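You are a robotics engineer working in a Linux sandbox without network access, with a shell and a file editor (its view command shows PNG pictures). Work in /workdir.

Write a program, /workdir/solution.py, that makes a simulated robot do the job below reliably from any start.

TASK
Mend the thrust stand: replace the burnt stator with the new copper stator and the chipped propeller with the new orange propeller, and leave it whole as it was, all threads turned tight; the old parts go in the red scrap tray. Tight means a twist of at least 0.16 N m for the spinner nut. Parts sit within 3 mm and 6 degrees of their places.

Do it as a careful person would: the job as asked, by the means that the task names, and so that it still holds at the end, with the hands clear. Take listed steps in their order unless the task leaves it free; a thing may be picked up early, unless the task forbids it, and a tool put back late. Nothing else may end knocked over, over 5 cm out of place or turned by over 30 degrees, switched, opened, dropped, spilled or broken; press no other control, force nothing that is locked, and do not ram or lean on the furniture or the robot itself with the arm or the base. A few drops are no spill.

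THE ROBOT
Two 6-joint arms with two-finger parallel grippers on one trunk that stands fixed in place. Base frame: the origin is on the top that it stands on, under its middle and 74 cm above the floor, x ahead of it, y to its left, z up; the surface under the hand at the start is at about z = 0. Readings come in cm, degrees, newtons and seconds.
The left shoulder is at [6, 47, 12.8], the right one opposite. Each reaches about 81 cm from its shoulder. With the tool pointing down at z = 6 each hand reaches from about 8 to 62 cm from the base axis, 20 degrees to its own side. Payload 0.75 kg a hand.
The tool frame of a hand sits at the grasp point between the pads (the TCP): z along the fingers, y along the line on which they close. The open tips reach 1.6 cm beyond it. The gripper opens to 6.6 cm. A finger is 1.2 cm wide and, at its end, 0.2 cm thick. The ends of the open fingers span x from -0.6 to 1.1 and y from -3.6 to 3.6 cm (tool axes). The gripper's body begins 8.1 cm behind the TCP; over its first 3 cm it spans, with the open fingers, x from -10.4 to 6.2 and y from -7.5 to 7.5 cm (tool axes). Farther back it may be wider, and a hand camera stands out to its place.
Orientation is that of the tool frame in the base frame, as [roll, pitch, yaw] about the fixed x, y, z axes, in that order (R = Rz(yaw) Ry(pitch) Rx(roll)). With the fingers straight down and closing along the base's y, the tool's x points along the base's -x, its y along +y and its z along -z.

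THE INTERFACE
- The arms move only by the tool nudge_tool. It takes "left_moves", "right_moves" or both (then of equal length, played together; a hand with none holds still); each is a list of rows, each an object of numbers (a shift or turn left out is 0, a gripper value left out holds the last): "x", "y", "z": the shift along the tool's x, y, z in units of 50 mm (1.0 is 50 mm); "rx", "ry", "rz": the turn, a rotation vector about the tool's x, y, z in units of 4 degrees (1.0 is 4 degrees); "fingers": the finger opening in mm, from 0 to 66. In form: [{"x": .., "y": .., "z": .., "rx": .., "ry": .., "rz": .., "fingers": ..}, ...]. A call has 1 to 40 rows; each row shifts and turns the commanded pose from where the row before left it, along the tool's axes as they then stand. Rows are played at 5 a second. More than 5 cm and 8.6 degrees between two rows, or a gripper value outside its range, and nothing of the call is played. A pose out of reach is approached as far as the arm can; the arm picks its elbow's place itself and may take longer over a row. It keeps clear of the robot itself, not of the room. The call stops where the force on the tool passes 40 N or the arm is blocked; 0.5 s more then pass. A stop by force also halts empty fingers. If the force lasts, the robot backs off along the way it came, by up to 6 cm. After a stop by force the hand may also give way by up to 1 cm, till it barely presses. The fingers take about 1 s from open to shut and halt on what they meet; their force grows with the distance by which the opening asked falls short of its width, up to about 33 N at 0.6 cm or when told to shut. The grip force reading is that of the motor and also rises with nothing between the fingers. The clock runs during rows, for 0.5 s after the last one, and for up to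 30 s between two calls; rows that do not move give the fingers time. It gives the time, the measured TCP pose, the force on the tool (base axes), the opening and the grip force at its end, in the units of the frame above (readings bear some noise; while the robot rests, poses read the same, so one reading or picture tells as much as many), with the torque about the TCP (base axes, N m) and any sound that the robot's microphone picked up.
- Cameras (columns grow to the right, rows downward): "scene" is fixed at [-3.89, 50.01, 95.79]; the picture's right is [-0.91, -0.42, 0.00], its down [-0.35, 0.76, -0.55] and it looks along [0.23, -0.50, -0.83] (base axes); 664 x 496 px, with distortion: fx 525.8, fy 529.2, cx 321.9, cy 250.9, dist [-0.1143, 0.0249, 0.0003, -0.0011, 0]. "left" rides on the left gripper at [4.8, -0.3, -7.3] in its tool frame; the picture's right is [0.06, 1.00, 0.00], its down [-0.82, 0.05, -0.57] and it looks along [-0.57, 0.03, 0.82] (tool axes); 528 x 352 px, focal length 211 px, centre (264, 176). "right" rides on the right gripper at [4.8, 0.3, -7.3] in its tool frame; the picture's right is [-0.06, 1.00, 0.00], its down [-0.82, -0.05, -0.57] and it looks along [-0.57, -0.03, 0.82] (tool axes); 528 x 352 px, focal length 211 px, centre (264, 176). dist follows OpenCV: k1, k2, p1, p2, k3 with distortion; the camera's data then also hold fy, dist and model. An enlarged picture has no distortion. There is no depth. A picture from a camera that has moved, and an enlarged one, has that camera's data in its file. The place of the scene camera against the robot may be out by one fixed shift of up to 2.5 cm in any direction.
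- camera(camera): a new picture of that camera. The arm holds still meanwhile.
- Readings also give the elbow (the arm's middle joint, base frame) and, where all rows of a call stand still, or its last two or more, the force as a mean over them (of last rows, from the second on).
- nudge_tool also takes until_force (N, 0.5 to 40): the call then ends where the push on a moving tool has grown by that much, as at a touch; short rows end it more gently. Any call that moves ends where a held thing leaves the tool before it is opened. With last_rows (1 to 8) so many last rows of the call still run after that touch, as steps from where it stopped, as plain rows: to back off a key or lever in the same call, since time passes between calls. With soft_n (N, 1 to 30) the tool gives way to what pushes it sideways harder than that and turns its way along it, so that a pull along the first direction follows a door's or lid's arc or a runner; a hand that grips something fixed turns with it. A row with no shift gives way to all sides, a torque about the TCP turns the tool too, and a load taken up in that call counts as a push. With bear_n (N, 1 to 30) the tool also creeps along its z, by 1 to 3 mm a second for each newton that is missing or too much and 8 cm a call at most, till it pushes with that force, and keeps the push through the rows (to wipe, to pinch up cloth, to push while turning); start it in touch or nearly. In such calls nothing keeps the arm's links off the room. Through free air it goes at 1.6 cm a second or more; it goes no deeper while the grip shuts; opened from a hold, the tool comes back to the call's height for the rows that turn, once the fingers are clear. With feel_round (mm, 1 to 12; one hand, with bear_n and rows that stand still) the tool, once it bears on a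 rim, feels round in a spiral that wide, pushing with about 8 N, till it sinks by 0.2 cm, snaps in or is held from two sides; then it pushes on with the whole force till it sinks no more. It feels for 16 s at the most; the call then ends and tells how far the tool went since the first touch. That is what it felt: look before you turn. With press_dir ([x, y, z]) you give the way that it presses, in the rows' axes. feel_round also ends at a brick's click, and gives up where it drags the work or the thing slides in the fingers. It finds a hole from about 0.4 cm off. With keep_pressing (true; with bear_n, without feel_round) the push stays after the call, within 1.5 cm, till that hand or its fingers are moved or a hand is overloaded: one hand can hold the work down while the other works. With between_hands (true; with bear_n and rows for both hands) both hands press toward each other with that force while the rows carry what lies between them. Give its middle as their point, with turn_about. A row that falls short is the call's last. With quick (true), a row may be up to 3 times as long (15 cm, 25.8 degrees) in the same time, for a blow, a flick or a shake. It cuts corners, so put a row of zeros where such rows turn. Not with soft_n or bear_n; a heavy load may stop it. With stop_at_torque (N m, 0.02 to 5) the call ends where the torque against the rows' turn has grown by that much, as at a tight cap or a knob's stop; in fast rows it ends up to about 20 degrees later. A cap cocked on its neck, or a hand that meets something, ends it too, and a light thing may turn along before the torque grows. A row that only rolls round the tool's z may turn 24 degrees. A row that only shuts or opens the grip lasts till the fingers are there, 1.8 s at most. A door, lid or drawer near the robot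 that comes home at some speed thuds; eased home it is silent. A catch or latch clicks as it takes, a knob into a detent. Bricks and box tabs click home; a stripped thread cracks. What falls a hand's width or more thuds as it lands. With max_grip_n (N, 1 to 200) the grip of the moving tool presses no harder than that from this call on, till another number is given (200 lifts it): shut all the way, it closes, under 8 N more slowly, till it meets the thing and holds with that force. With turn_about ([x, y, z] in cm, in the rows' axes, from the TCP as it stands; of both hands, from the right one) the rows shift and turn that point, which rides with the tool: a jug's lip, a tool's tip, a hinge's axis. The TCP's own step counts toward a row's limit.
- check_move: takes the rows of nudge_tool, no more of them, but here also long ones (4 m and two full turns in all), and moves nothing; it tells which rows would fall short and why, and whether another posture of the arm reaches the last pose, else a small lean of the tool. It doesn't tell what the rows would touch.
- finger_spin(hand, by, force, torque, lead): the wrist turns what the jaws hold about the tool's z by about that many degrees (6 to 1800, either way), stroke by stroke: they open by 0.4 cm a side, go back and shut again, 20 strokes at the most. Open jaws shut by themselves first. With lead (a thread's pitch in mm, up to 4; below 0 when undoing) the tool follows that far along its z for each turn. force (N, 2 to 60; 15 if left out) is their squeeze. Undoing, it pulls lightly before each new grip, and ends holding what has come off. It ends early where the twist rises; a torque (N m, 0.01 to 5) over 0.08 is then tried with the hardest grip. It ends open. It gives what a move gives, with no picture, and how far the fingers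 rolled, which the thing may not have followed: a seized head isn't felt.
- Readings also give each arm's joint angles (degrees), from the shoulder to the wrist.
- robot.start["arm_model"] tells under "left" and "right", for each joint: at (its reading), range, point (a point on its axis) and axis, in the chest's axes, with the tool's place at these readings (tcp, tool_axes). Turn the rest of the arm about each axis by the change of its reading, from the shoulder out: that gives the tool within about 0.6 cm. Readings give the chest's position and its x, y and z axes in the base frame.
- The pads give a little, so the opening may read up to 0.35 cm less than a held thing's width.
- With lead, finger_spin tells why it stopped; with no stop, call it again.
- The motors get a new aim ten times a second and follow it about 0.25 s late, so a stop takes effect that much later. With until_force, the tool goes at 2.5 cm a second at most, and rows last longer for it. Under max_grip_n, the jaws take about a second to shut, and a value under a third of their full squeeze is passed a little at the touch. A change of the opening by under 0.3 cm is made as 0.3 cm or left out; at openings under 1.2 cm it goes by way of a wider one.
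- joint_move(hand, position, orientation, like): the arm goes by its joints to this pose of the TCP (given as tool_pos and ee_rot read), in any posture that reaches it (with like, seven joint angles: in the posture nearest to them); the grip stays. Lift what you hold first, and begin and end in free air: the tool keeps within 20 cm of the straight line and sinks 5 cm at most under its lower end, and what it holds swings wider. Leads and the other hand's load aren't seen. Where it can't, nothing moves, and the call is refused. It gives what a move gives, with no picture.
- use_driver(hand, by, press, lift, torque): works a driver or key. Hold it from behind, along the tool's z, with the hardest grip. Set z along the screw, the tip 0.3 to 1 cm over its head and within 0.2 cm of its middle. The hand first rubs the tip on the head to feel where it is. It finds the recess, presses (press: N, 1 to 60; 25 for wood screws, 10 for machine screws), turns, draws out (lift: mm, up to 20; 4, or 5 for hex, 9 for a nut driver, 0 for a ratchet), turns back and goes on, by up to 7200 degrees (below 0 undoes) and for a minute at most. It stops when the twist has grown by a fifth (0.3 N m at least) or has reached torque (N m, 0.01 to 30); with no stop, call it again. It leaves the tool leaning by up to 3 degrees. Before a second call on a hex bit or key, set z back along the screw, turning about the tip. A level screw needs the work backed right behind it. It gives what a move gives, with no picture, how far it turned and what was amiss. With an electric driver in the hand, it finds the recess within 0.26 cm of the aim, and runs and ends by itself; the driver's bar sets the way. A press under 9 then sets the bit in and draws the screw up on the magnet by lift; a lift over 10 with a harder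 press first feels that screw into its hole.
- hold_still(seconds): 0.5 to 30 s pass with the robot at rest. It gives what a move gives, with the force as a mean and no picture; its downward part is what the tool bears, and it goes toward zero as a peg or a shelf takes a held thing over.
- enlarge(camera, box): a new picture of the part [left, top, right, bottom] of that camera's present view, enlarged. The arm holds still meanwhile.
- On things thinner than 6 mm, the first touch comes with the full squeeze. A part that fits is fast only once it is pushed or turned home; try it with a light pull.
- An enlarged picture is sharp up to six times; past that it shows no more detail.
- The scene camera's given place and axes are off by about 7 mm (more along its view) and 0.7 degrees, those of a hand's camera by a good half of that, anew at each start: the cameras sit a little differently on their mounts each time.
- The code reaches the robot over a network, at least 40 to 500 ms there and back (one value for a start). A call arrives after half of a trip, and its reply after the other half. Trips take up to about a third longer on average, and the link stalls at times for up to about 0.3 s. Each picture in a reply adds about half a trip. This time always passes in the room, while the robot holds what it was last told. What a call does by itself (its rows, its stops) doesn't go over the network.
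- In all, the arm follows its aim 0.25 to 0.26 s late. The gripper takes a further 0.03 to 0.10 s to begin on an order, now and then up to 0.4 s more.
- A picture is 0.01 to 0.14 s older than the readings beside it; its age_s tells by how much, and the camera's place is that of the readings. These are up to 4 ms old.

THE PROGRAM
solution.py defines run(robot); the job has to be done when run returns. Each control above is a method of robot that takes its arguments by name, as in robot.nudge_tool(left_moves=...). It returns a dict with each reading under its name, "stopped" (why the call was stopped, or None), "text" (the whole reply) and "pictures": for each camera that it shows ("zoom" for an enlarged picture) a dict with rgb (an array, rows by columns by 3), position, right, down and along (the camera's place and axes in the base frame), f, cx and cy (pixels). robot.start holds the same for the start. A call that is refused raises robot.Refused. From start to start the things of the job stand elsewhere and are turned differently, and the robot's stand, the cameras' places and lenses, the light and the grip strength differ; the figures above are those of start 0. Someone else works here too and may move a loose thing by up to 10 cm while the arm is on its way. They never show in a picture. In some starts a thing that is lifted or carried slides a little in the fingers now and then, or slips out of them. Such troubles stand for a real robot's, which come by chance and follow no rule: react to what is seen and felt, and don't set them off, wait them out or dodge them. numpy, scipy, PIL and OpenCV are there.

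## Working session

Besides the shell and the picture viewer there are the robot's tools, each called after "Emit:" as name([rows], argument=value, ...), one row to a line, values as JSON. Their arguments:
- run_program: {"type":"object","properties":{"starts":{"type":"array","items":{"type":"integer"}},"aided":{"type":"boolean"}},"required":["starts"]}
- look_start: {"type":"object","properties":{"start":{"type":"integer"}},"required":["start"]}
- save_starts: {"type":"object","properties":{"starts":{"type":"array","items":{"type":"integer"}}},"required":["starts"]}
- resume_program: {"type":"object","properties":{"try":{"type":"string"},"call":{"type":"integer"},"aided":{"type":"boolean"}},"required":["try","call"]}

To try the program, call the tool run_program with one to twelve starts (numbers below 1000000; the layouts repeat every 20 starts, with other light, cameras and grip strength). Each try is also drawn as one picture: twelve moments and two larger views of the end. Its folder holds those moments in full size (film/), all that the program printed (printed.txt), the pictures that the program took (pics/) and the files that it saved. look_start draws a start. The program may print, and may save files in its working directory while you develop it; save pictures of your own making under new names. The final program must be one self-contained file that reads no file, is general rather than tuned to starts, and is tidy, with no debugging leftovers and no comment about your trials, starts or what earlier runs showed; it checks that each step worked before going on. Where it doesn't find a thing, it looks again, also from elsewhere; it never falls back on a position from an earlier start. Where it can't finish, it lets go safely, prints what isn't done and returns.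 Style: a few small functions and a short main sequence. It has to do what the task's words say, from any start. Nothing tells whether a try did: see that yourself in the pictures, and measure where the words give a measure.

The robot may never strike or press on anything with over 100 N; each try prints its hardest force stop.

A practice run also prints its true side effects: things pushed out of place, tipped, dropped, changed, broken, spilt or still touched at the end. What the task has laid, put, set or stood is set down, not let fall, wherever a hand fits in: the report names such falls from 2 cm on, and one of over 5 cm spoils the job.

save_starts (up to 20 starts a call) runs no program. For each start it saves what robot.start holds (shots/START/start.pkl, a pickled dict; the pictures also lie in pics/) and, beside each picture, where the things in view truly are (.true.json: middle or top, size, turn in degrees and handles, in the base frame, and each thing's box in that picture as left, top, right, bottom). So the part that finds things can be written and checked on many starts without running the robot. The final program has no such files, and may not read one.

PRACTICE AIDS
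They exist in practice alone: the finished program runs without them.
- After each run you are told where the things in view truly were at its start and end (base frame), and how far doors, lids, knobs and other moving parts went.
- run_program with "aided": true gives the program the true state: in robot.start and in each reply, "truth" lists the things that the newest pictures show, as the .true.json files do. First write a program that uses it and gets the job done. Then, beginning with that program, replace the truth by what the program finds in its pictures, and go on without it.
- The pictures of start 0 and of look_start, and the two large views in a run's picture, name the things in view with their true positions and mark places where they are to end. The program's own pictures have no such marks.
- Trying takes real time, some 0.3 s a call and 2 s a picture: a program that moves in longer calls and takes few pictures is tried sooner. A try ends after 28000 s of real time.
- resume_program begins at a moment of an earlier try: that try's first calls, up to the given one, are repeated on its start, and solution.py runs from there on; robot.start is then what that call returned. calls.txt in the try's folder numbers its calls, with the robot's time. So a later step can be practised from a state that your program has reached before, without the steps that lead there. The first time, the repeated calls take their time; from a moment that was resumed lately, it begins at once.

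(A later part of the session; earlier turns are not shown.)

```bash
cd /workdir; cat src/c_bench.py
```

```text
# ---------------------------------------------------------------- the bench

CELL = 0.5
GRID = np.dstack(np.meshgrid(np.arange(-30, 72, CELL), np.arange(-72, 72, CELL), indexing="ij"))
SCAN_LINES = (25, 18, 31)  # how far to its own side each hand passes over the table
LEANS = (0, 10, -10, 20, -20, 30, -30, 40)
VIEWPOINTS = [(0, 0, 28), (60, 20, 24), (120, 0, 22), (0, 30, 24),  # turn, lean and distance of the looks at the plate
              (-60, 20, 24), (-120, 0, 22), (0, -12, 22), (0, 0, 20)]


def open_table(view):
    return patches(view.table, max(4000, view.table.sum() / 5))


def mosaic(views, z, mask=open_table):
    """The cells of the map, taken to lie at height z, that fall in a mask of any view."""
    cells = np.dstack([GRID, np.full(GRID.shape[:2], z)])
    return np.any([view.shows(mask(view), cells) for view in views], axis=0)


def morph(mask, operation, cells):
    return cv2.morphologyEx(mask.astype(np.uint8), operation, np.ones((cells, cells))) > 0


def depth_in(mask):
    return CELL * cv2.distanceTransform(mask.astype(np.uint8), cv2.DIST_L2, 5)


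def hull_of(mask):
    return cv2.fillConvexPoly(np.zeros(mask.shape, np.uint8), cv2.convexHull(cv2.findNonZero(mask.astype(np.uint8))), 1)


def covered(pose, half, cells=GRID):
    """The cells of the map under a rectangle."""
    return (abs((cells - pose[:2, 3]) @ pose[:2, :2]) < half[:2]).all(-1)


def matches(views, colour, z, half, taken=False, within=True):
    """Yields (score, pose) for discs or rectangles full of a colour and with bare ground round them, best first."""
    coloured = mosaic(views, z, lambda view: colour(view.rgb) & ~morph(view.table, cv2.MORPH_DILATE, 3))
    tray_or_plate = lambda rgb: morph((red(rgb) | blue(rgb)) & ~colour(rgb), cv2.MORPH_OPEN, 5)
    ground = mosaic(views, z, lambda view: view.table | tray_or_plate(view.rgb))
    votes = np.where(ground | taken, -1.0, coloured)
    disc, cells, scores = half[0] == half[1], GRID[:81, :81] - GRID[40, 40], []
    yaws = [0] if disc else range(-90, 90, 2)
    for yaw in yaws:
        shape = lambda half: norm(cells, axis=-1) < half[0] if disc else covered(turned(yaw), half, cells)
        core, wide = shape(half + 0.1), shape(half + 2.2)
        scores.append(cv2.filter2D(votes, -1, core / core.sum() - 0.5 * (wide ^ core) / (wide ^ core).sum()))
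    best, turn = np.max(scores, axis=0) * within, np.argmax(scores, axis=0)
    while best.max() > 0.4:
        cell = np.unravel_index(best.argmax(), best.shape)
        pose = frame((*GRID[cell], 0), (0, 0, yaws[turn[cell]]))
        yield best[cell], pose
        best[covered(pose, half + 2)] = 0


def best_match(groups, colour, half):
    """The pose of the plate or the tray in the group of views that shows it best, or None."""
    found = [next(matches(views, colour, half[2], half), (0, None)) for views in groups]
    score, pose = max(found, key=lambda match: match[0])
    return pose if score > 0.6 else None


def clearance(T, gap, balls):
    """How far the hand at a pose stays from obstacles, which are given as balls (x, y, z, radius)."""
    x, y, z = carry(inv(T), balls[:, :3]).T
    up, wide = TIP[2] - z, np.clip(TIP[2] - z, 0, 9)
    fingers = [x - 0.8 - 0.25 * wide, -0.2 - 0.37 * wide - x, abs(y) - gap / 2 - 0.2 - 0.44 * wide, -up]
    body = [x - 7, -10.4 - x, abs(y) - 7.5, 7.5 - up]
    return (norm(np.maximum([fingers, body], 0), axis=1).min(0) - balls[:, 3]).min()


class Bench:
    """What is known of the table and of the things on it, and the arm that is at work."""

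    def __init__(self, robot):
        self.arms = [Arm(robot, "left"), Arm(robot, "right")]
        self.arm = self.stand = self.tray = None
        self.blocked = self.tall = None  # the cells of the map under things, and those under or behind tall ones
        self.places = {}
        self.tried = Counter()  # how often each grasp has been chosen in the present step
        self.seen = {}  # the stand's pose as each arm has last seen it from close by

    def use(self, arm):
        for other in self.arms:
            if other is not arm:
                other.park()
        self.arm = arm
        return arm

    def nearest(self, pose):
        return min(self.arms, key=lambda arm: norm(arm.shoulder - pose[:3, 3]))

    def seat(self, part):
        return self.stand @ frame((0, 0, part.seat), (0, 0, 90 if part.blade else 0))

    def on_shaft(self, pose):
        return apart(pose, self.stand) < 1.0 and pose[2, 3] > 6 and upright(pose)

    def as_seen(self, pose):
        """A pose on the stand, shifted by what the arm at work has seen of the shaft."""
        return self.seen[self.arm] @ inv(self.stand) @ pose

    # the first look round

    def scan(self, arm, side):
        """Views of an arm's half of the table, from high up."""
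        views = []
        for x, lean in ((41, 0), (30, 0), (19, 0), (8, 0), (-3, 0), (-3, -20)):
            arm.travel(arm.gate(tool_at((x, side * arm.sign, 30), 0, lean)))
            if arm.fingers_seen < 0.93 and not arm.plate_views:
                arm.find_fingers()
            views.append(arm.look())
        arm.park()
        return views

    def calibrate(self, arm, loose):
        """Looks at the stand's plate from all round, to learn the arm's errors; begins anew if too few views fit."""
        stand, corners = self.stand, PLATE * list(product((-1, 1), repeat=3))
        for aside, enough in ((0, 6), (25, 6), (-25, 5)):
            self.stand, arm.error, arm.plate_views = stand, np.zeros(15), []
            for turn, lean, distance in VIEWPOINTS:
                yaw = heading(stand[:3, 3] - arm.shoulder) + aside + turn
                with suppress(Stuck):
                    arm.travel(arm.gate(tool_at(self.stand[:3, 3], yaw, lean) @ frame((0, 0, -distance))))
                view = arm.look(carry(self.stand, corners), 1.5 if arm.plate_views else 6)
                seen = None if arm.plate_views else best_match([[view]], blue, PLATE)
                self.stand = arm.calibrate(view, self.stand if seen is None else seen, self.stand, loose)
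            if len(arm.plate_views) >= enough:
                return
        raise Failed("the %s hand does not see the stand well enough" % arm.side)

    def explore(self):
        """Finds the stand, the tray and the new parts, and maps what else is in the way."""
        for side in SCAN_LINES:
            scans = {arm: self.scan(arm, side) for arm in self.arms}
            self.stand, self.tray = best_match(scans.values(), blue, PLATE), best_match(scans.values(), red, TRAY)
            if self.stand is not None and self.tray is not None:
                break
        else:
            raise Failed("the stand or the tray is not to be seen")
        first, views = self.nearest(self.stand), sum(scans.values(), [])
        for arm in sorted(self.arms, key=lambda arm: arm is not first):
            self.calibrate(self.use(arm), arm is first)
            self.seen[arm] = self.stand
            for view in scans[arm]:
                view.pose = arm.camera_at(view.q)
        self.find_tray(views)
        self.draw_map(views)
        self.places = {part: self.seat(part) for part in (NUT, WASHER, OLD_PROP, HUB, BELL, OLD_STATOR)}
        for part in (NEW_PROP, NEW_STATOR):
            self.find(part, views)
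            self.blocked &= ~covered(self.places[part], part.half + 1.5)

    def find_tray(self, views):
        tray = best_match([views], red, TRAY)
        self.tray = self.tray if tray is None else tray

    def low(self):
        return covered(self.stand, PLATE + 2) | covered(self.tray, TRAY + 2)

    def draw_map(self, views):
        """Notes where the table is not free. All that is wide counts as tall, but for the plate and the tray."""
        self.blocked = morph(~mosaic(views, 0), cv2.MORPH_OPEN, 3)
        self.tall = depth_in((depth_in(self.blocked) < 5) | self.low()) < 6.5
        for arm in self.arms:
            arm.edge = np.percentile(arm.sign * GRID[~self.blocked][:, 1], 99.5)
            arm.tall = GRID[::2, ::2][(self.tall & (norm(GRID - arm.shoulder[:2], axis=-1) > 22))[::2, ::2]]

    # looking for a part

    def taken(self, but):
        """The cells of the map under all parts but one."""
        return np.any([covered(pose, part.half + 0.5) for part, pose in self.places.items() if part is not but], axis=0)

    def sightings(self, part, views, near=None):
        """Poses at which the views show something like a part that is no other thing, likeliest first."""
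        taken = self.taken(part) | (covered(self.tray, TRAY + 0.5) & (part.colour is red))
        within = (depth_in(self.tall) < 3) & (depth_in(hull_of(~self.blocked)) > 4)
        found = islice(matches(views, part.colour, part.height / 2, part.half, taken, within), 12)
        far = lambda pose: near is not None and apart(pose, near) > 12
        return [pose for _, pose in sorted(found, key=lambda match: 0.3 * far(match[1]) - match[0])]

    def inspect(self, part, pose, span, depth=0.7, tilt=0.0, least=0.35):
        """Where a close look finds a part near a pose, or None."""
        view = self.arm.look_at(part, pose, span + 0.5)
        pose = view.recognise(part, pose, span, depth, tilt if upright(pose) else 4.0, least)
        if pose is not None and upright(pose) and part.marks and not (part.blade and self.arm.part):
            view = self.arm.look(part.spine(pose), 2) if part.blade else view
            pose = pose @ turned(view.twist(part, pose))
        return pose

    def across(self, part, pose):
        """The turn of the camera that lays a part's blades across the picture."""
        return (heading(pose[:3, 0]) - heading(pose[:3, 3] - self.arm.shoulder)) % 180 - 90 if part.blade else 0

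    def overlook(self, point, turn, height=CRUISE):
        """Takes the camera over a point as far as it can, facing outward but for a turn, and leaning back if near."""
        arm = self.arm
        tips = point[0], arm.sign * min(arm.sign * point[1], arm.edge - 12), height
        gates = [arm.gate(tool_at(tips, heading(point - arm.shoulder) + turn, lean)) for lean in (0, -10, -20, -30)]
        gate = min(gates, key=lambda gate: max(2, carry(inv(gate), point)[0]))
        high = arm.gate(gate, height=OVER)
        arm.fingers(6.6)
        with suppress(Stuck):
            arm.travel(high if arm.brushes([high, gate]) else gate)

    def confirm(self, part, guess):
        """Looks from above whether a part is near a guess or has just left it, and if so notes its place."""
        arm = self.use(self.nearest(guess))
        for _ in range(2):
            self.overlook(guess[:3, 3], self.across(part, guess))
            for span in (1.6, 3.0):
                pose = self.inspect(part, guess, span)
                if pose is not None and not self.taken(part)[norm(GRID - pose[:2, 3], axis=-1) < CELL].all():
                    self.places[part] = pose
                    return True
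            last, guess = guess, next(iter(self.sightings(part, [arm.look()], guess)), guess)
            if not 1 < apart(last, guess) < 12:
                break
        return False

    def confirm_on_shaft(self, part):
        """Looks whether a part sits on the shaft, at its seat or on a ledge, and if so notes its place."""
        for z in (part.seat, *part.ledges):
            place = raised(self.seat(part), z - part.seat)
            pose = self.inspect(part, self.as_seen(place), 0.5, 0.5, least=0.25)
            if pose is not None and (abs(pose - self.as_seen(place))[:3, 3] < [0.3, 0.3, 0.6]).all():
                self.places[part] = place @ turned(heading(pose[:3, 0]) - heading(place[:3, 0]))
                return True
        return False

    def confirm_hanging(self):
        """Looks by the outline of its cap whether the bell hangs askew on the shaft, and if so notes its place."""
        middle = raised(self.as_seen(self.stand), SHAFT_TOP - 2)
        view = self.arm.look([middle[:3, 3]], 5)
        pixels, cap = np.argwhere(patches(green(view.rgb), 1000))[:, ::-1], rim_outline(BELL_CAP, np.ones(3))[0]
        if len(pixels) == 0:
            return False
        foot = frame((0, 0, -BELL.height / 2))
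        posed = lambda x: middle @ frame(x[:3], (0, 0, x[3])) @ frame(turn=(0, x[4], 0)) @ foot
        misfit = lambda x: np.r_[20 * view.hull_misfit(pixels, carry(posed(x), cap)), 5 * x[:3]]
        bounds = [-2, -2, -1.5, -90, 20], [2, 2, 1.5, 450, 80]
        fits = [least_squares(misfit, [0, 0, 0, yaw, 50], bounds=bounds, loss="soft_l1") for yaw in range(0, 360, 60)]
        best = min(fits, key=lambda fit: fit.cost)
        if best.cost < 50:
            self.places[BELL] = posed(best.x)
        return best.cost < 50

    def find(self, part, views):
        """Finds a part in these views, or else in new ones of the whole table."""
        for side in (*SCAN_LINES, None):
            if any(self.confirm(part, guess) for guess in self.sightings(part, views, self.places.get(part))[:5]):
                return
            if side:
                views = sum((self.scan(self.use(arm), side) for arm in self.arms), [])
                self.blocked &= ~mosaic(views, 0)
        raise Failed("the %s is not to be found" % part.name)

    def search_shaft(self, part):
        """Looks from three sides whether a part is on the shaft, and if so notes its place."""
        self.use(self.nearest(self.stand))
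        for turn in (0, 40, -40):
            self.overlook(self.seat(part)[:3, 3], self.across(part, self.seat(part)) + turn)
            if self.confirm_on_shaft(part) or (part is BELL and self.confirm_hanging()):
                return True
        return False

    def find_again(self, part):
        """Finds a part that has left its place, looking first where the hand is."""
        tips, views = carry(self.arm.pose(), TIP), []
        last = frame(tips * [1, 1, 0])
        at_shaft = apart(last, self.stand) < 6
        self.arm.fingers(part.width + 1.6)
        self.arm.move(raised(self.arm.pose(), max(0, (SHAFT_TOP + 2 if at_shaft else 5) - tips[2])), 1.0)
        if at_shaft and self.search_shaft(part):
            return
        self.places[part] = last
        inward = (self.arm.shoulder - tips) * [1, 1, 0]
        for back, turn in ((np.clip(norm(inward) - 15, 0, 14), 0), (0, 45), (0, -45)):
            self.overlook(last[:3, 3] + back * unit(inward), turn, OVER - 2)
            views.append(self.arm.look())
        self.find(part, views)

    def sight_shaft(self, top=None):
        """Notes where the arm at work sees the shaft and the part on top of the stack; tells whether it does."""
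        rims = SHAFT_RIMS + [(r, z + self.places[top][2, 3], arc) for r, z, arc in top.rims] if top else SHAFT_RIMS
        view = self.arm.look(carry(self.stand, rim_outline(rims, np.ones(3))[0]), 1.0)
        stand, score = view.locate(lambda eye: rim_outline(rims, eye), self.stand, 0.6, 0)
        sure = score > (0.25 if top else 0.45)
        if sure:
            self.seen[self.arm] = stand
        return sure

    # choosing places and grasps

    def free_spot(self, part):
        """A place on the table for a part: roomy, near the stand and well within reach."""
        taken = self.blocked | covered(self.stand, PLATE + [0, 1.5, 0]) | covered(self.tray, TRAY) | self.taken(part)
        cost = np.maximum(0, 7 + part.blade - depth_in(~taken)) ** 2 + 0.1 * norm(GRID - self.stand[:2, 3], axis=-1)
        cost += np.maximum(0, 17 - norm(GRID[:, :, None] - POLE[:12, :2], axis=-1).min(-1))
        cost += 0.5 * np.maximum(0, 12 - depth_in(~self.tall))
        carrier = self.arm if self.arm.part else self.nearest(self.places[part])
        for arm, farthest in ((self.nearest(self.stand), 49), (carrier, 54)):
            distance = norm(GRID - arm.shoulder[:2], axis=-1)
            cost += abs(distance - np.clip(distance, 25, farthest))
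        return frame((*GRID[np.unravel_index(cost.argmin(), cost.shape)], 0))

    def tray_spot(self, part):
        side = 1 if self.tray[:3, 0] @ (self.stand - self.tray)[:3, 3] > 0 else -1
        return self.tray @ frame(((3 if part.blade else -2.5) * side, 0, TRAY_FLOOR), (0, 0, 90))

    def still_free(self, spot):
        """Looks from above whether something has been moved onto a spot, or the tray away from under it."""
        view = self.arm.look()
        if spot[2, 3] > 0:
            gone = mosaic([view], TRAY[2]) & covered(self.tray, TRAY - 1.5)
            if gone.any():
                self.find_tray([view])
            return not gone.any()
        clear_of_fingers = np.arange(len(view.rgb))[:, None] < len(view.rgb) / 4
        taken = mosaic([view], 0, lambda view: ~view.table & clear_of_fingers) & covered(spot, np.array([4, 4]))
        taken = morph(taken, cv2.MORPH_OPEN, 3)
        self.blocked |= taken
        return not taken.any()

    def obstacles(self, but):
        """All that a hand must keep clear of but one part, as balls (x, y, z, radius)."""
        heights = np.where(self.low(), 3, np.minimum(1 + np.where(self.tall, 8, 3) * depth_in(self.blocked), 30))
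        tops = np.dstack([GRID, heights, 0 * heights])[::2, ::2][self.blocked[::2, ::2]]
        balls = [tops, np.c_[POLE, np.full(len(POLE), 2.3)]]
        for part, pose in self.places.items():
            spine = part.spine(pose) - [0, 0, part.width / 4]
            if part is not but and self.on_shaft(pose) and self.on_shaft(self.places[but]):
                spine = spine[norm(spine[:, :2] - pose[:2, 3], axis=1) > 1.5] - [0, 0, 1]
            if part is not but:
                balls.append(np.c_[spine, np.full(len(spine), part.width / 2 + 0.2)])
        return np.vstack(balls)

    def strain(self, arm, part, pose, grasp, balls):
        """How awkward a grasp on a part is at a pose: joints near their ends, things or the arm's foot close by."""
        T, out = pose @ grasp, unit((pose[:3, 3] - arm.shoulder) * [1, 1, 0])
        off_shaft = out * (part is not NUT) + [0, 0, SHAFT_TOP + 0.8 - pose[2, 3]]
        above = frame(off_shaft if self.on_shaft(pose) else (0, 0, part.height + 2))
        joints = [arm.reach(T), arm.reach(above @ T)]
        if any(q is None for q in joints):
            return np.inf
        cramped = max(0, 15 - np.minimum(joints - LOW, HIGH - joints).min())
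        tight = max(0, 2.5 - clearance(T, part.width + 1.6, balls))
        inward = max(0, 19.5 - 4 * max(0, -T[:3, 0] @ out) ** 4 - norm((carry(T, (0, 0, -7.5)) - arm.shoulder)[:2]))
        return 0.15 * cramped + tight ** 2 + inward ** 2 + 100 * T[2, 1] ** 2 + 0.01 * norm(pose[:3, 3] - arm.shoulder)

    def best_turn(self, arm, part, goal, grasp, balls):
        """The least strain at a goal, and the goal turned for that as far as the part's looks allow."""
        step = 360 // part.fold if part.blade or (part.fold and self.on_shaft(goal)) else 30
        goals = [goal @ turned(turn) for turn in range(0, 360, step)]
        strains = [self.strain(arm, part, pose, grasp, balls) + 0.2 * (pose is not goals[0]) for pose in goals]
        return min(strains), goals[np.argmin(strains)]

    def plan(self, part, goal, arms):
        """The best arm and grasp (in the part's frame) to take a part to a goal; None if there is none."""
        balls, least, best = self.obstacles(part), np.inf, None
        yaws = (0, 180, 30, 210, -30, 150) if part.blade else range(0, 360, 30)
        for yaw, lean, arm in product(yaws, LEANS[:1] if part.domed else LEANS, arms):
            tips = (0, 0, part.grip + 0.54 * np.sin(np.radians(abs(lean))))
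            grasp = tool_at(tips, yaw, lean) @ frame((0.15 * part.domed, 0, 0))
            cost = 0.08 * abs(lean) + 0.15 * max(0, lean - 20) + 0.5 * self.tried[lean, arm, yaw] ** 2
            cost += 0.6 * part.blade * (yaw % 180 != 0) + self.strain(arm, part, self.places[part], grasp, balls)
            if cost < least:
                cost += self.best_turn(arm, part, goal, grasp, balls)[0]
            if cost < least:
                least, best, chosen = cost, (arm, grasp), (lean, arm, yaw)
        self.tried.update([chosen] if best else [])
        return best
```

```bash
cd /workdir; cat src/d_job.py
```

```text
# ---------------------------------------------------------------- the job

STROKE = 150  # the wrist turns the nut between this angle and its opposite
TWIST = 0.2  # N m at which it stops tightening; the stop comes a little later, so the nut ends tighter
MEETING = (38, 0, 42)  # where one hand passes a part to the other
TRIES = [(0, 0, 0)] * 2 + [(0.13 * np.cos(a), 0.13 * np.sin(a), 0) for a in np.radians([0, 120, 240, 60, 180, 300])]


class Job(Bench):
    """The handling of the parts."""

    tight_at = np.inf  # the height at which the nut was seen when it was tight

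    # taking a part

    def approach(self, part, grasp):
        """Brings the open fingers round a part, looking on the way whether it is still there."""
        arm, pose = self.arm, self.places[part]
        arm.fingers(part.width + 1.6)
        if self.on_shaft(pose):
            arm.travel(raised(pose @ grasp, SHAFT_TOP + 0.3 - pose[2, 3]))
            self.sight_shaft(part)
            pose = self.as_seen(pose)
        else:
            for height, span in ((part.height + 1.5, 1.2), (0.6, 0.5)):
                arm.travel(raised(pose @ grasp, height))
                seen = self.inspect(part, pose, span)
                if seen is None and upright(pose):
                    raise Lost("the %s has been moved" % part.name)
                pose = pose if seen is None else seen
        arm.settle(pose @ grasp)
        arm.held = inv(arm.pose()) @ pose

    def check_hold(self):
        """Looks how the part sits in the fingers; tells whether it could be made out."""
        for span in (0.7, 1.4):
            pose = self.inspect(self.arm.part, self.arm.load(), span, 0.9, 1.5)
            if pose is not None:
                self.arm.held = inv(self.arm.pose()) @ pose
                return True
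        return False

    def lift(self):
        """Lifts the held part off the shaft or the table, and draws it out if it reaches under the arm's shoulder."""
        arm, pose = self.arm, self.arm.load()
        height = SHAFT_TOP + 0.8 - pose[2, 3] if self.on_shaft(pose) else 2.0
        arm.move(raised(arm.pose(), height), 0.5, free=False)
        nearest = min((arm.part.spine(pose) - arm.shoulder) * [1, 1, 0], key=norm)
        if norm(nearest) < SHOULDER:
            arm.move(frame(SHOULDER * unit(nearest) - nearest + [0, 0, 1.5]) @ arm.pose(), 1.0)
        self.check_hold()

    def pick(self, part, spot):
        """Takes a part in a way that suits the spot where it is to go; tells whether there is such a way."""
        if part is NUT and self.on_shaft(self.places[NUT]):
            self.unscrew()
        else:
            arms = [self.nearest(self.stand)] if part is NUT and spot == self.seat else self.arms
            plan = self.plan(part, spot(part), arms)
            if plan is None:
                return False
            self.use(plan[0])
            self.approach(part, plan[1])
            self.arm.shut_on(part)
        self.lift()
        return True

    # putting it down

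    def turned_goal(self, goal):
        arm = self.arm
        return self.best_turn(arm, arm.part, goal, inv(arm.held), self.obstacles(arm.part))[1]

    def let_go(self, pose):
        arm, part = self.arm, self.arm.part
        arm.fingers(part.width + 1.6)
        self.places[part] = pose
        arm.move(raised(arm.pose(), SHAFT_TOP + 0.3 - pose[2, 3] if self.on_shaft(pose) else part.height + 1.5), 1.0)

    def set_down(self, spot):
        """Sets the held part down on the table or in the tray, and checks that it lies there."""
        arm, part = self.arm, self.arm.part
        for _ in range(3):
            goal = self.turned_goal(spot(part))
            arm.travel(arm.gate(goal @ inv(arm.held) @ frame((-3, 0, 0))))
            if self.still_free(goal):
                break
        else:
            goal = self.turned_goal(spot(part))
        arm.travel(raised(goal, 4) @ inv(arm.held))
        self.check_hold()
        arm.settle(raised(goal, 0.05) @ inv(arm.held), 0.2, 0.5)
        self.let_go(goal)
        pose = self.inspect(part, goal, 1.2)
        if pose is None:
            raise Lost("the %s does not lie where it was put" % part.name)
        self.places[part] = frame(pose[:3, 3] - goal[:3, 3]) @ goal
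        return True

    def overturned(self):
        """Looks whether the bell, just found on the table, shows its dark rim in place of its cap."""
        pose = self.places[BELL]
        cap = self.arm.look_at(BELL, pose, 0.5).circles(green, pose, [2.4], BELL.height).mean()
        return pose[2, 3] < 3 and cap < 0.3

    def turn_over(self):
        """Passes the overturned bell through the air to the other hand, which takes it by its cap."""
        if not self.pick(BELL, self.free_spot):
            raise Failed("the motor bell cannot be turned over")
        giver, taker = sorted(self.arms, key=lambda arm: arm is not self.arm)
        meeting = frame(MEETING, (-90 * giver.sign, 0, 0))
        giver.travel(giver.easiest([meeting @ turned(turn) @ inv(giver.held) for turn in range(0, 360, 30)]))
        pose = giver.load() @ frame((0, 0, BELL.height), (180, 0, 0))
        across = heading(inv(pose)[:3, :3] @ giver.pose()[:3, 1])
        grasp = inv(pose) @ taker.easiest([pose @ tool_at((0, 0, BELL.grip), across + turn) for turn in (0, 180)])
        self.arm = taker
        taker.fingers(6.6)
        for back, span in ((8, 2.5), (3, 1.2), (1, 0.6)):
            taker.travel(pose @ raised(grasp, back))
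            seen = self.inspect(BELL, pose, span)
            pose = pose if seen is None else seen
        taker.move(pose @ grasp, 0.3)
        taker.held = inv(taker.pose()) @ pose
        taker.shut_on(BELL)
        giver.fingers(6.6)
        giver.move(giver.pose() @ frame((0, 0, -5)), 1.0)

    # putting it on the shaft

    def over_shaft(self, goal):
        """Measures the held part against the shaft's tip and brings it right over that."""
        arm, high = self.arm, raised(goal, SHAFT_TOP + 0.8 - goal[2, 3])
        T = high @ inv(arm.held)
        inward = T[:3, 1] * np.sign(T[:3, 1] @ (arm.shoulder - T[:3, 3]))
        aside = inward * (arm.part.width / 2 + 0.9) - unit(T[:3, 0] * [1, 1, 0])
        for share in (1.0, 1.3, 1.6):
            with suppress(Stuck):
                arm.travel(frame(share * aside) @ high @ inv(arm.held))
            if self.check_hold() and self.sight_shaft():
                break
        arm.move(self.as_seen(high) @ inv(arm.held), 0.7)

    def enter(self, goal, z, offset):
        """Lowers the held part onto an end that it meets with its foot at z; tells whether it has gone over that."""
        arm, goal = self.arm, frame(offset) @ self.as_seen(goal)
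        arm.settle(raised(goal, z + 0.35 - goal[2, 3]) @ inv(arm.held), 0.25, 0.06)
        arm.dip(z - 1.2 - arm.load()[2, 3], free=False)
        return arm.load()[2, 3] < z - 0.6

    def run_down(self, goal):
        """Takes the held part over the shaft's tip and ledges and down to its seat; tells whether it has got there."""
        arm, part = self.arm, self.arm.part
        for z in (SHAFT_TOP - part.hollow, *part.ledges):
            if not any(self.enter(goal, z, offset) for offset in TRIES):
                return False
        for height, step in ((0.4, 0.4), (-0.2, 0.1)):
            if not arm.move(raised(self.as_seen(goal), height) @ inv(arm.held), step, free=False):
                break
        return (arm.load() - self.as_seen(goal))[2, 3] < 0.9

    def slide_on(self, spot):
        """Slides the held part down the shaft to its seat; tells whether it sits there, and turned as it should."""
        part = self.arm.part
        for _ in range(3):
            goal = self.turned_goal(spot(part))
            self.over_shaft(goal)
            if self.run_down(goal):
                break
            self.lift()
        else:
            return not self.set_down(self.free_spot)
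        self.let_go(goal)
        if not self.confirm_on_shaft(part):
            self.find_again(part)
        miss, period = inv(goal) @ self.places[part], 360 / (part.fold or 360)
        twist = (heading(miss[:3, 0]) + period / 2) % period - period / 2
        return abs(miss[2, 3]) < 0.1 and abs(twist) < 2.5 + sum(self.tried.values())

    # the nut

    def nut_grasp(self, pose, angle):
        """The tool's pose for the nut at a pose, with the wrist at an angle."""
        yaw = heading(pose[:3, 3] - self.arm.shoulder) - angle
        return tool_at(pose[:3, 3] + [0, 0, NUT.grip], yaw) @ frame((0.15, 0, 0))

    def grip_nut(self, guess, angle):
        """Takes a new grip on the nut on its thread, with the wrist at an angle; returns the nut's pose as seen."""
        arm = self.arm
        arm.fingers(NUT.width + 1.4)
        arm.roll(angle)
        pose = self.inspect(NUT, guess, 0.6, 0.6)
        pose = guess if pose is None else pose
        arm.settle(self.nut_grasp(pose, angle), 0.25, 0.1)
        arm.held = inv(arm.pose()) @ pose
        arm.shut_on(NUT)
        return pose

    def comes_off(self):
        """Tries the nut with a light pull."""
        start = self.arm.pose()
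        self.arm.dip(1.2, free=False)
        if (self.arm.pose() - start)[2, 3] > 0.2:
            return True
        self.arm.move(start, 0.5, free=False)
        return False

    def unscrew(self):
        """Turns the nut back, stroke by stroke, till it is free in the fingers."""
        arm, pose = self.use(self.nearest(self.stand)), self.places[NUT]
        arm.fingers(NUT.width + 1.4)
        arm.travel(raised(self.nut_grasp(pose, STROKE), NUT.height + 0.6))
        arm.move(raised(self.nut_grasp(pose, STROKE), 0.6), 1.0)
        for stroke in range(16):
            pose = self.grip_nut(pose, STROKE)
            self.tight_at = min(self.tight_at, pose[2, 3])
            arm.roll(-STROKE, 20 if stroke else 12)
            if max(pose[2, 3] - self.tight_at, stroke * PITCH * STROKE / 180) > 0.5 and self.comes_off():
                return
        raise Failed("the spinner nut does not come off")

    def start_thread(self, spot):
        """Sets the held nut on the shaft and turns it till its thread holds; tells whether it does."""
        arm, top = self.arm, raised(spot(NUT), THREAD_TOP - NUT.seat)
        for offset in TRIES[1:5]:
            goal = top @ turned(heading((self.nut_grasp(top, -STROKE) @ arm.held)[:3, 0]) - heading(top[:3, 0]))
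            self.over_shaft(goal)
            self.enter(goal, SHAFT_TOP, offset)
            arm.roll(STROKE, 12, stop_at_torque=TWIST)
            if not self.comes_off():
                self.places[NUT] = top
                return True
        return not self.set_down(self.free_spot)

    def screw_on(self, spot):
        """Runs the held nut down till the twist stops two strokes running; tells whether it is at its old height."""
        if not self.start_thread(spot):
            return False
        arm, pose, stops = self.arm, self.as_seen(self.places[NUT]), 0
        for _ in range(20):
            pose = self.grip_nut(pose, -STROKE)
            left = pose[2, 3] - self.tight_at
            angle, pace = (30, 4) if stops else (195, 5) if left < 0.2 else (2 * STROKE, 20)
            arm.roll(angle - STROKE, pace, stop_at_torque=TWIST)
            stops = stops + 1 if "torque" in (arm.reply["stopped"] or "") else 0
            if stops == 2:
                arm.fingers(NUT.width + 1.4)
                arm.move(raised(arm.pose(), NUT.height + 0.6), 1.0)
                return left < 0.25
        raise Failed("the spinner nut does not get tight")

    # whole steps

    def bring(self, part, spot, put):
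        """Takes a part to its spot and puts it there, and does so anew if something goes wrong or it sits badly."""
        self.tried.clear()
        lost = False
        for _ in range(10):
            try:
                self.unload()
                if lost:
                    self.find_again(part)
                    if part is BELL and self.overturned():
                        self.turn_over()
                        continue
                lost = False
                if self.pick(part, spot):
                    if put(spot):
                        return
                elif spot != self.free_spot:
                    self.put_aside(part)
            except (Lost, Stuck) as trouble:
                print("Trying again:", trouble)
                lost = lost or isinstance(trouble, Lost)
        raise Failed("the %s cannot be brought to its place" % part.name)

    def put_aside(self, part):
        self.bring(part, self.free_spot, self.set_down)

    def scrap(self, part):
        self.bring(part, self.tray_spot, self.set_down)

    def mount(self, part):
        self.bring(part, self.seat, self.screw_on if part is NUT else self.slide_on)

    def unload(self):
        """Lets go safely of whatever is held."""
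        for arm in self.arms:
            if arm.part and self.on_shaft(self.use(arm).load()) and arm.load()[2, 3] < SHAFT_TOP - arm.part.hollow:
                self.let_go(arm.load())
            elif arm.part:
                self.set_down(self.free_spot)

    def withdraw(self):
        self.unload()
        for arm in self.arms:
            arm.park()


STEPS = [("put_aside", NUT), ("put_aside", WASHER), ("scrap", OLD_PROP),
         ("put_aside", HUB), ("put_aside", BELL), ("scrap", OLD_STATOR),
         ("mount", NEW_STATOR), ("mount", BELL), ("mount", HUB),
         ("mount", NEW_PROP), ("mount", WASHER), ("mount", NUT)]


def run(robot):
    job, steps = Job(robot), list(STEPS)
    try:
        job.explore()
        while steps:
            getattr(job, steps[0][0])(steps[0][1])
            steps.pop(0)
        print("The thrust stand is mended.")
    except (Failed, robot.Refused) as trouble:
        print("Stopped:", trouble)
        print("Not done:", "; ".join("%s the %s" % (action.replace("_", " "), part.name) for action, part in steps))
    try:
        job.withdraw()
    except (Failed, robot.Refused) as trouble:
        print("The hands could not be taken away:", trouble)
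```

```bash
cd /workdir; cat dev/t_tumble.py; ls -la /tmp/tumble.pkl /tmp/m.png; cat dev/drop4.py; cat dev/debug.py; cat dev/wrap.py; cat dev/replay.py; cat dev/lib.py; ls runs | tail -30
```

```text
import sys; sys.path.insert(0,'/workdir/dev')
from lib import *
import time,cv2
from numpy.linalg import inv
ims=[];lab=[]
for run,k,guess,d,t in pickle.load(open('/tmp/tumble.pkl','rb')):
    v=view(d); t0=time.time(); pose,score=v.tumbled_bell(guess*[1,1,0])
    print(run[-3:],k,'score %.2f'%score,S.carry(pose,(0,0,1.65)),'tilt %.0f dir %.0f'%(np.degrees(np.arccos(np.clip(pose[2,2],-1,1))),S.heading(pose[:3,2])),'| truth',t['centre'],t['tilt'],t['yaw'],'%.1fs'%(time.time()-t0))
    im=d['rgb'].copy()
    for u in v.project(S.carry(pose,S.bell_outline(S.carry(inv(pose),v.pose[:3,3]))[0])): cv2.circle(im,(int(u[0]),int(u[1])),2,(255,0,255),-1)
    ims.append(im); lab.append('%s %d'%(run[-3:],k))
mont(ims,'/tmp/m.png',6,lab,0.45)
-rw-r--r-- 1 agent agent  1042739 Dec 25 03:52 /tmp/m.png
-rw-r--r-- 1 agent agent 12280352 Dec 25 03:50 /tmp/tumble.pkl


# ---- dev: emulated slips of the bell at random moments of a carry ----
_trace(Job, 'turn_over', True); _trace(Job, 'overturned', extra=lambda s, r: 'truth %s' % LOG.truth.get('motor bell'))
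_trace(Bench, 'confirm_hanging', extra=lambda s, r: '%s truth %s' % (_fmt(s.places[BELL] @ frame((0, 0, 1.65))), LOG.truth.get('motor bell')))
_nudge, _S = Arm.nudge, {}
def _nudge2(self, rows, **k):
    if self.part and not _S:
        rng = np.random.default_rng(int(abs(self.error.sum() * 1e6))); _S.update(rng=rng, left=2, wait=rng.integers(3, 24), grip=None)
    if self.part is BELL and _S['left'] and len(rows) > 2 and (self.load()[2, 3] > 13.5 or (not _J[0].on_shaft(self.load()) and self.load()[2, 3] > 1.2)) and _J[0].step_no != _S['grip']:
        if _S['wait'] < len(rows):
            n = int(_S['wait']); _S.update(left=_S['left'] - 1, wait=_S['rng'].integers(3, 24), grip=_J[0].step_no); self.part = None
            rows = [dict(r) for r in rows[:n + 3]]; rows[n]['fingers'] = 66
            _nudge(self, rows); self.aim, self.way = self.q, np.zeros(6); self.robot.hold_still(seconds=1)
            raise Lost('emulated slip at %s' % carry(self.pose(), TIP).round())
        _S['wait'] -= len(rows)
    return _nudge(self, rows, **k)
Arm.nudge = _nudge2
_J = []; _bring = Job.bring
def _bring2(self, part, spot, put):
    _J[:] = [self]; self.step_no = (part.name, spot.__name__)
    return _bring(self, part, spot, put)
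Job.bring = _bring2


# ---- dev debug ----
import time as _t, functools as _f
OUT = open('out.txt', 'w')
_depth = [0]; _ARMS = {}
def say(*a): print('%4d %s' % (len(LOG.log) - 1, '  ' * _depth[0]), *a, file=OUT, flush=True)
def _foot(part):
    t = LOG.truth.get(part.name)
    return None if t is None else np.array(t['centre']) - [0, 0, part.height / 2]
def _tr(part):
    t = LOG.truth.get(part.name)
    return '-' if t is None else '%s yaw %s tilt %s' % (_foot(part), t.get('yaw'), t.get('tilt'))
def _fmt(x):
    if isinstance(x, Part): return x.name
    if isinstance(x, Arm): return x.side
    if isinstance(x, View): return 'view'
    if isinstance(x, np.ndarray) and x.shape == (4, 4):
        z = x[:3, 2]; s = 1 if z[2] > 0 else -1
        return '<%s %.1f t%.1f>' % (x[:3, 3], heading(s * x[:3, 0]), np.degrees(np.arccos(min(1, abs(z[2])))))
    if isinstance(x, (tuple, list)): return '(%s)' % ', '.join(map(_fmt, x)) if len(x) < 5 else '[%d]' % len(x)
    if isinstance(x, float): return '%.3f' % x
    if callable(x): return getattr(x, '__name__', 'f')
    return str(x)
def _trace(cls, name, before=False, extra=None):
    if not hasattr(cls, name): return
    fn = getattr(cls, name)
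    @_f.wraps(fn)
    def w(self, *a, **k):
        if before: say('>', name, *map(_fmt, a), 't=%s' % LOG.log[-1][2].get('time_s', '')); _depth[0] += 1
        try: r = fn(self, *a, **k)
        except Exception as e:
            say('!', name, repr(e)); raise
        finally: _depth[0] -= before
        if not before or r is not None: say(name, *([] if before else map(_fmt, a)), '->', _fmt(r), extra(self, r, *a) if extra else '')
        return r
    setattr(cls, name, w)
for _nm in ('explore', 'unscrew', 'put_aside', 'scrap', 'mount', 'screw_on', 'set_down', 'slide_on', 'find', 'find_again', 'start_thread', 'withdraw'): _trace(Job, _nm, True)
_state = lambda arm: 'at %s gap %.2f F %s M %s' % (_fmt(arm.pose() @ frame(TIP)), arm.gap, arm.reply[arm.side + '_force'], arm.reply[arm.side + '_moment'][2])
_trace(Bench, 'inspect', extra=lambda s, r, part, *a: 'score %.2f truth %s' % (_last[0], _tr(part)))
_trace(Bench, 'sight_shaft', extra=lambda s, r, *a: 'score %.2f d %s' % (_last[0], (s.seen[s.arm] - s.stand)[:3, 3]))
_trace(Bench, 'find_tray', extra=lambda s, r, *a: '%s truth %s %s' % (_fmt(s.tray), LOG.truth.get('red scrap tray', {}).get('centre'), LOG.truth.get('red scrap tray', {}).get('yaw')))
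for _nm in ('plan', 'sightings', 'free_spot', 'still_free', 'confirm_on_shaft'): _trace(Bench, _nm)
_trace(Bench, 'calibrate', extra=lambda s, r, arm, *a: '%s views %d err %s' % (_fmt(s.stand), len(arm.plate_views), arm.error))
_trace(Job, 'enter', extra=lambda s, r, goal, z, o: 'depth %s F %s' % ((s.arm.load() - s.as_seen(raised(goal, z - goal[2, 3])))[:3, 3], s.arm.reply[s.arm.side + '_force'][2]))
_trace(Job, 'comes_off', extra=lambda s, r: _state(s.arm))
_trace(Arm, 'find_fingers', extra=lambda s, r: '%.2f %s' % (s.fingers_seen, (inv(s.mount) @ s.lens)[:3, 3])); _trace(Job, 'run_down', extra=lambda s, r, g: '%s' % (s.arm.load() - s.as_seen(g))[:3, 3]); _trace(Arm, 'shut_on', extra=lambda s, r, p: _state(s)); _trace(Arm, 'roll', extra=lambda s, r, *a: 'q6 %.1f %s' % (s.q[5], _state(s)))
_trace(Arm, 'settle', extra=lambda s, r, T, *a: 'miss %s tilt %.1f F %s' % ((s.pose() @ frame(TIP) - T @ frame(TIP))[:3, 3], angle_between(s.pose(), T), s.reply[s.side + '_force']))
_last = [0]; _locate = View.locate
def _loc(self, *a, **k):
    r = _locate(self, *a, **k); _last[0] = r[1]; return r
View.locate = _loc


# ---- dev wrapper ----
import pickle as _pickle, time as _time, traceback as _tb, sys as _sys, zlib as _zlib
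np.set_printoptions(suppress=True, linewidth=220, precision=2, floatmode='fixed', sign=' ')
class _Log:
    def __init__(s, robot, past=()):
        s._r = robot; s.Refused = robot.Refused; s.past = list(past); s.start = past[0][2] if past else robot.start
        s.log = [('start', {}, s.start)]; s.truth = {}; s.note(s.start)
    def note(s, r):
        for t in r.get('truth') or []:
            if 'centre' in t: s.truth[t['name']] = t
    def __getattr__(s, name):
        def call(**k):
            r = s.past[len(s.log)][2] if len(s.log) < len(s.past) else getattr(s._r, name)(**k)
            s.log.append((name, k, r)); s.note(r)
            if r.get('stopped'): print('   [call %d %s stopped: %s]' % (len(s.log) - 1, name, r['stopped']))
            if 'sound' in r: print('   [call %d sound: %s]' % (len(s.log) - 1, r['sound']))
            return r
        return call
_run = run
def run(robot):
    past = ()
    if globals().get('RESUME'): past = _pickle.load(open('/workdir/runs/%s/log.pkl' % RESUME[0], 'rb'))[:RESUME[1] + 1]
    L = _Log(robot, past); globals()['LOG'] = L
    try: _run(L)
    except Exception: _tb.print_exc(file=_sys.stdout)
    finally: _pickle.dump(L.log, open('log.pkl', 'wb'))
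"""replay(run, upto) -> (globals, job): replays a run's own solution.py on its log; job.allviews lists the views"""
import pickle,os,sys,io,contextlib,numpy as np
class Stop(BaseException): pass
def replay(run,upto=10**9,patch=None):
    d='/workdir/runs/'+run; log=pickle.load(open(d+'/log.pkl','rb')); os.makedirs('/tmp/rp',exist_ok=True); cwd=os.getcwd(); os.chdir('/tmp/rp')
    import types; m=types.ModuleType('x'); sys.modules['x']=m; g=m.__dict__; exec(open(d+'/solution.py').read(),g)
    class R:
        Refused=RuntimeError
        def __getattr__(s,n): raise Stop()
    L=g['_Log'](R(),log[:upto+1]); g['LOG']=L; V={}; look=g['Arm'].look; J=[]
    def look2(s,*a,**k):
        v=look(s,*a,**k); v.side=s.side; v.truth=dict(L.truth); v.lens=s.lens; V[len(L.log)-1]=v; return v
    g['Arm'].look=look2; init=g['Job'].__init__
    def init2(s,*a): J.append(s); init(s,*a)
    g['Job'].__init__=init2
    if patch: patch(g)
    with contextlib.redirect_stdout(io.StringIO()):
        try: g['_run'](L)
        except (Exception,Stop) as e: pass
    os.chdir(cwd); J[0].allviews=V; return g,J[0]
import pickle,glob,sys,types,numpy as np
sys.path.insert(0,'/workdir/dev')
from mont import mont
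np.set_printoptions(suppress=True,linewidth=200,precision=2)
def load():
    m=types.ModuleType('s'); sys.modules['s']=m
    exec(''.join(open(f).read() for f in sorted(glob.glob('/workdir/src/*.py'))),m.__dict__); return m
S=load()
PARTS={p.name:p for p in (S.NUT,S.WASHER,S.OLD_PROP,S.HUB,S.BELL,S.OLD_STATOR,S.NEW_PROP,S.NEW_STATOR)}
def view(d):
    v=S.View.__new__(S.View); v.__dict__.update(d); v.rgb=d['rgb'].astype(np.float32); return v
def rec(run): return pickle.load(open('/tmp/rec_%s.pkl'%run,'rb'))
RUNS=sorted(f[9:-4] for f in glob.glob('/tmp/rec_*.pkl'))
025_start170
025_start171
026_start172
026_start173
026_start184
026_start185
027_start174
027_start175
027_start176
027_start177
027_start178
027_start179
027_start180
027_start181
027_start182
027_start183
027_start186
027_start187
028_start188
028_start189
028_start190
028_start191
028_start192
028_start193
028_start194
028_start195
028_start196
028_start197
028_start198
028_start199
```

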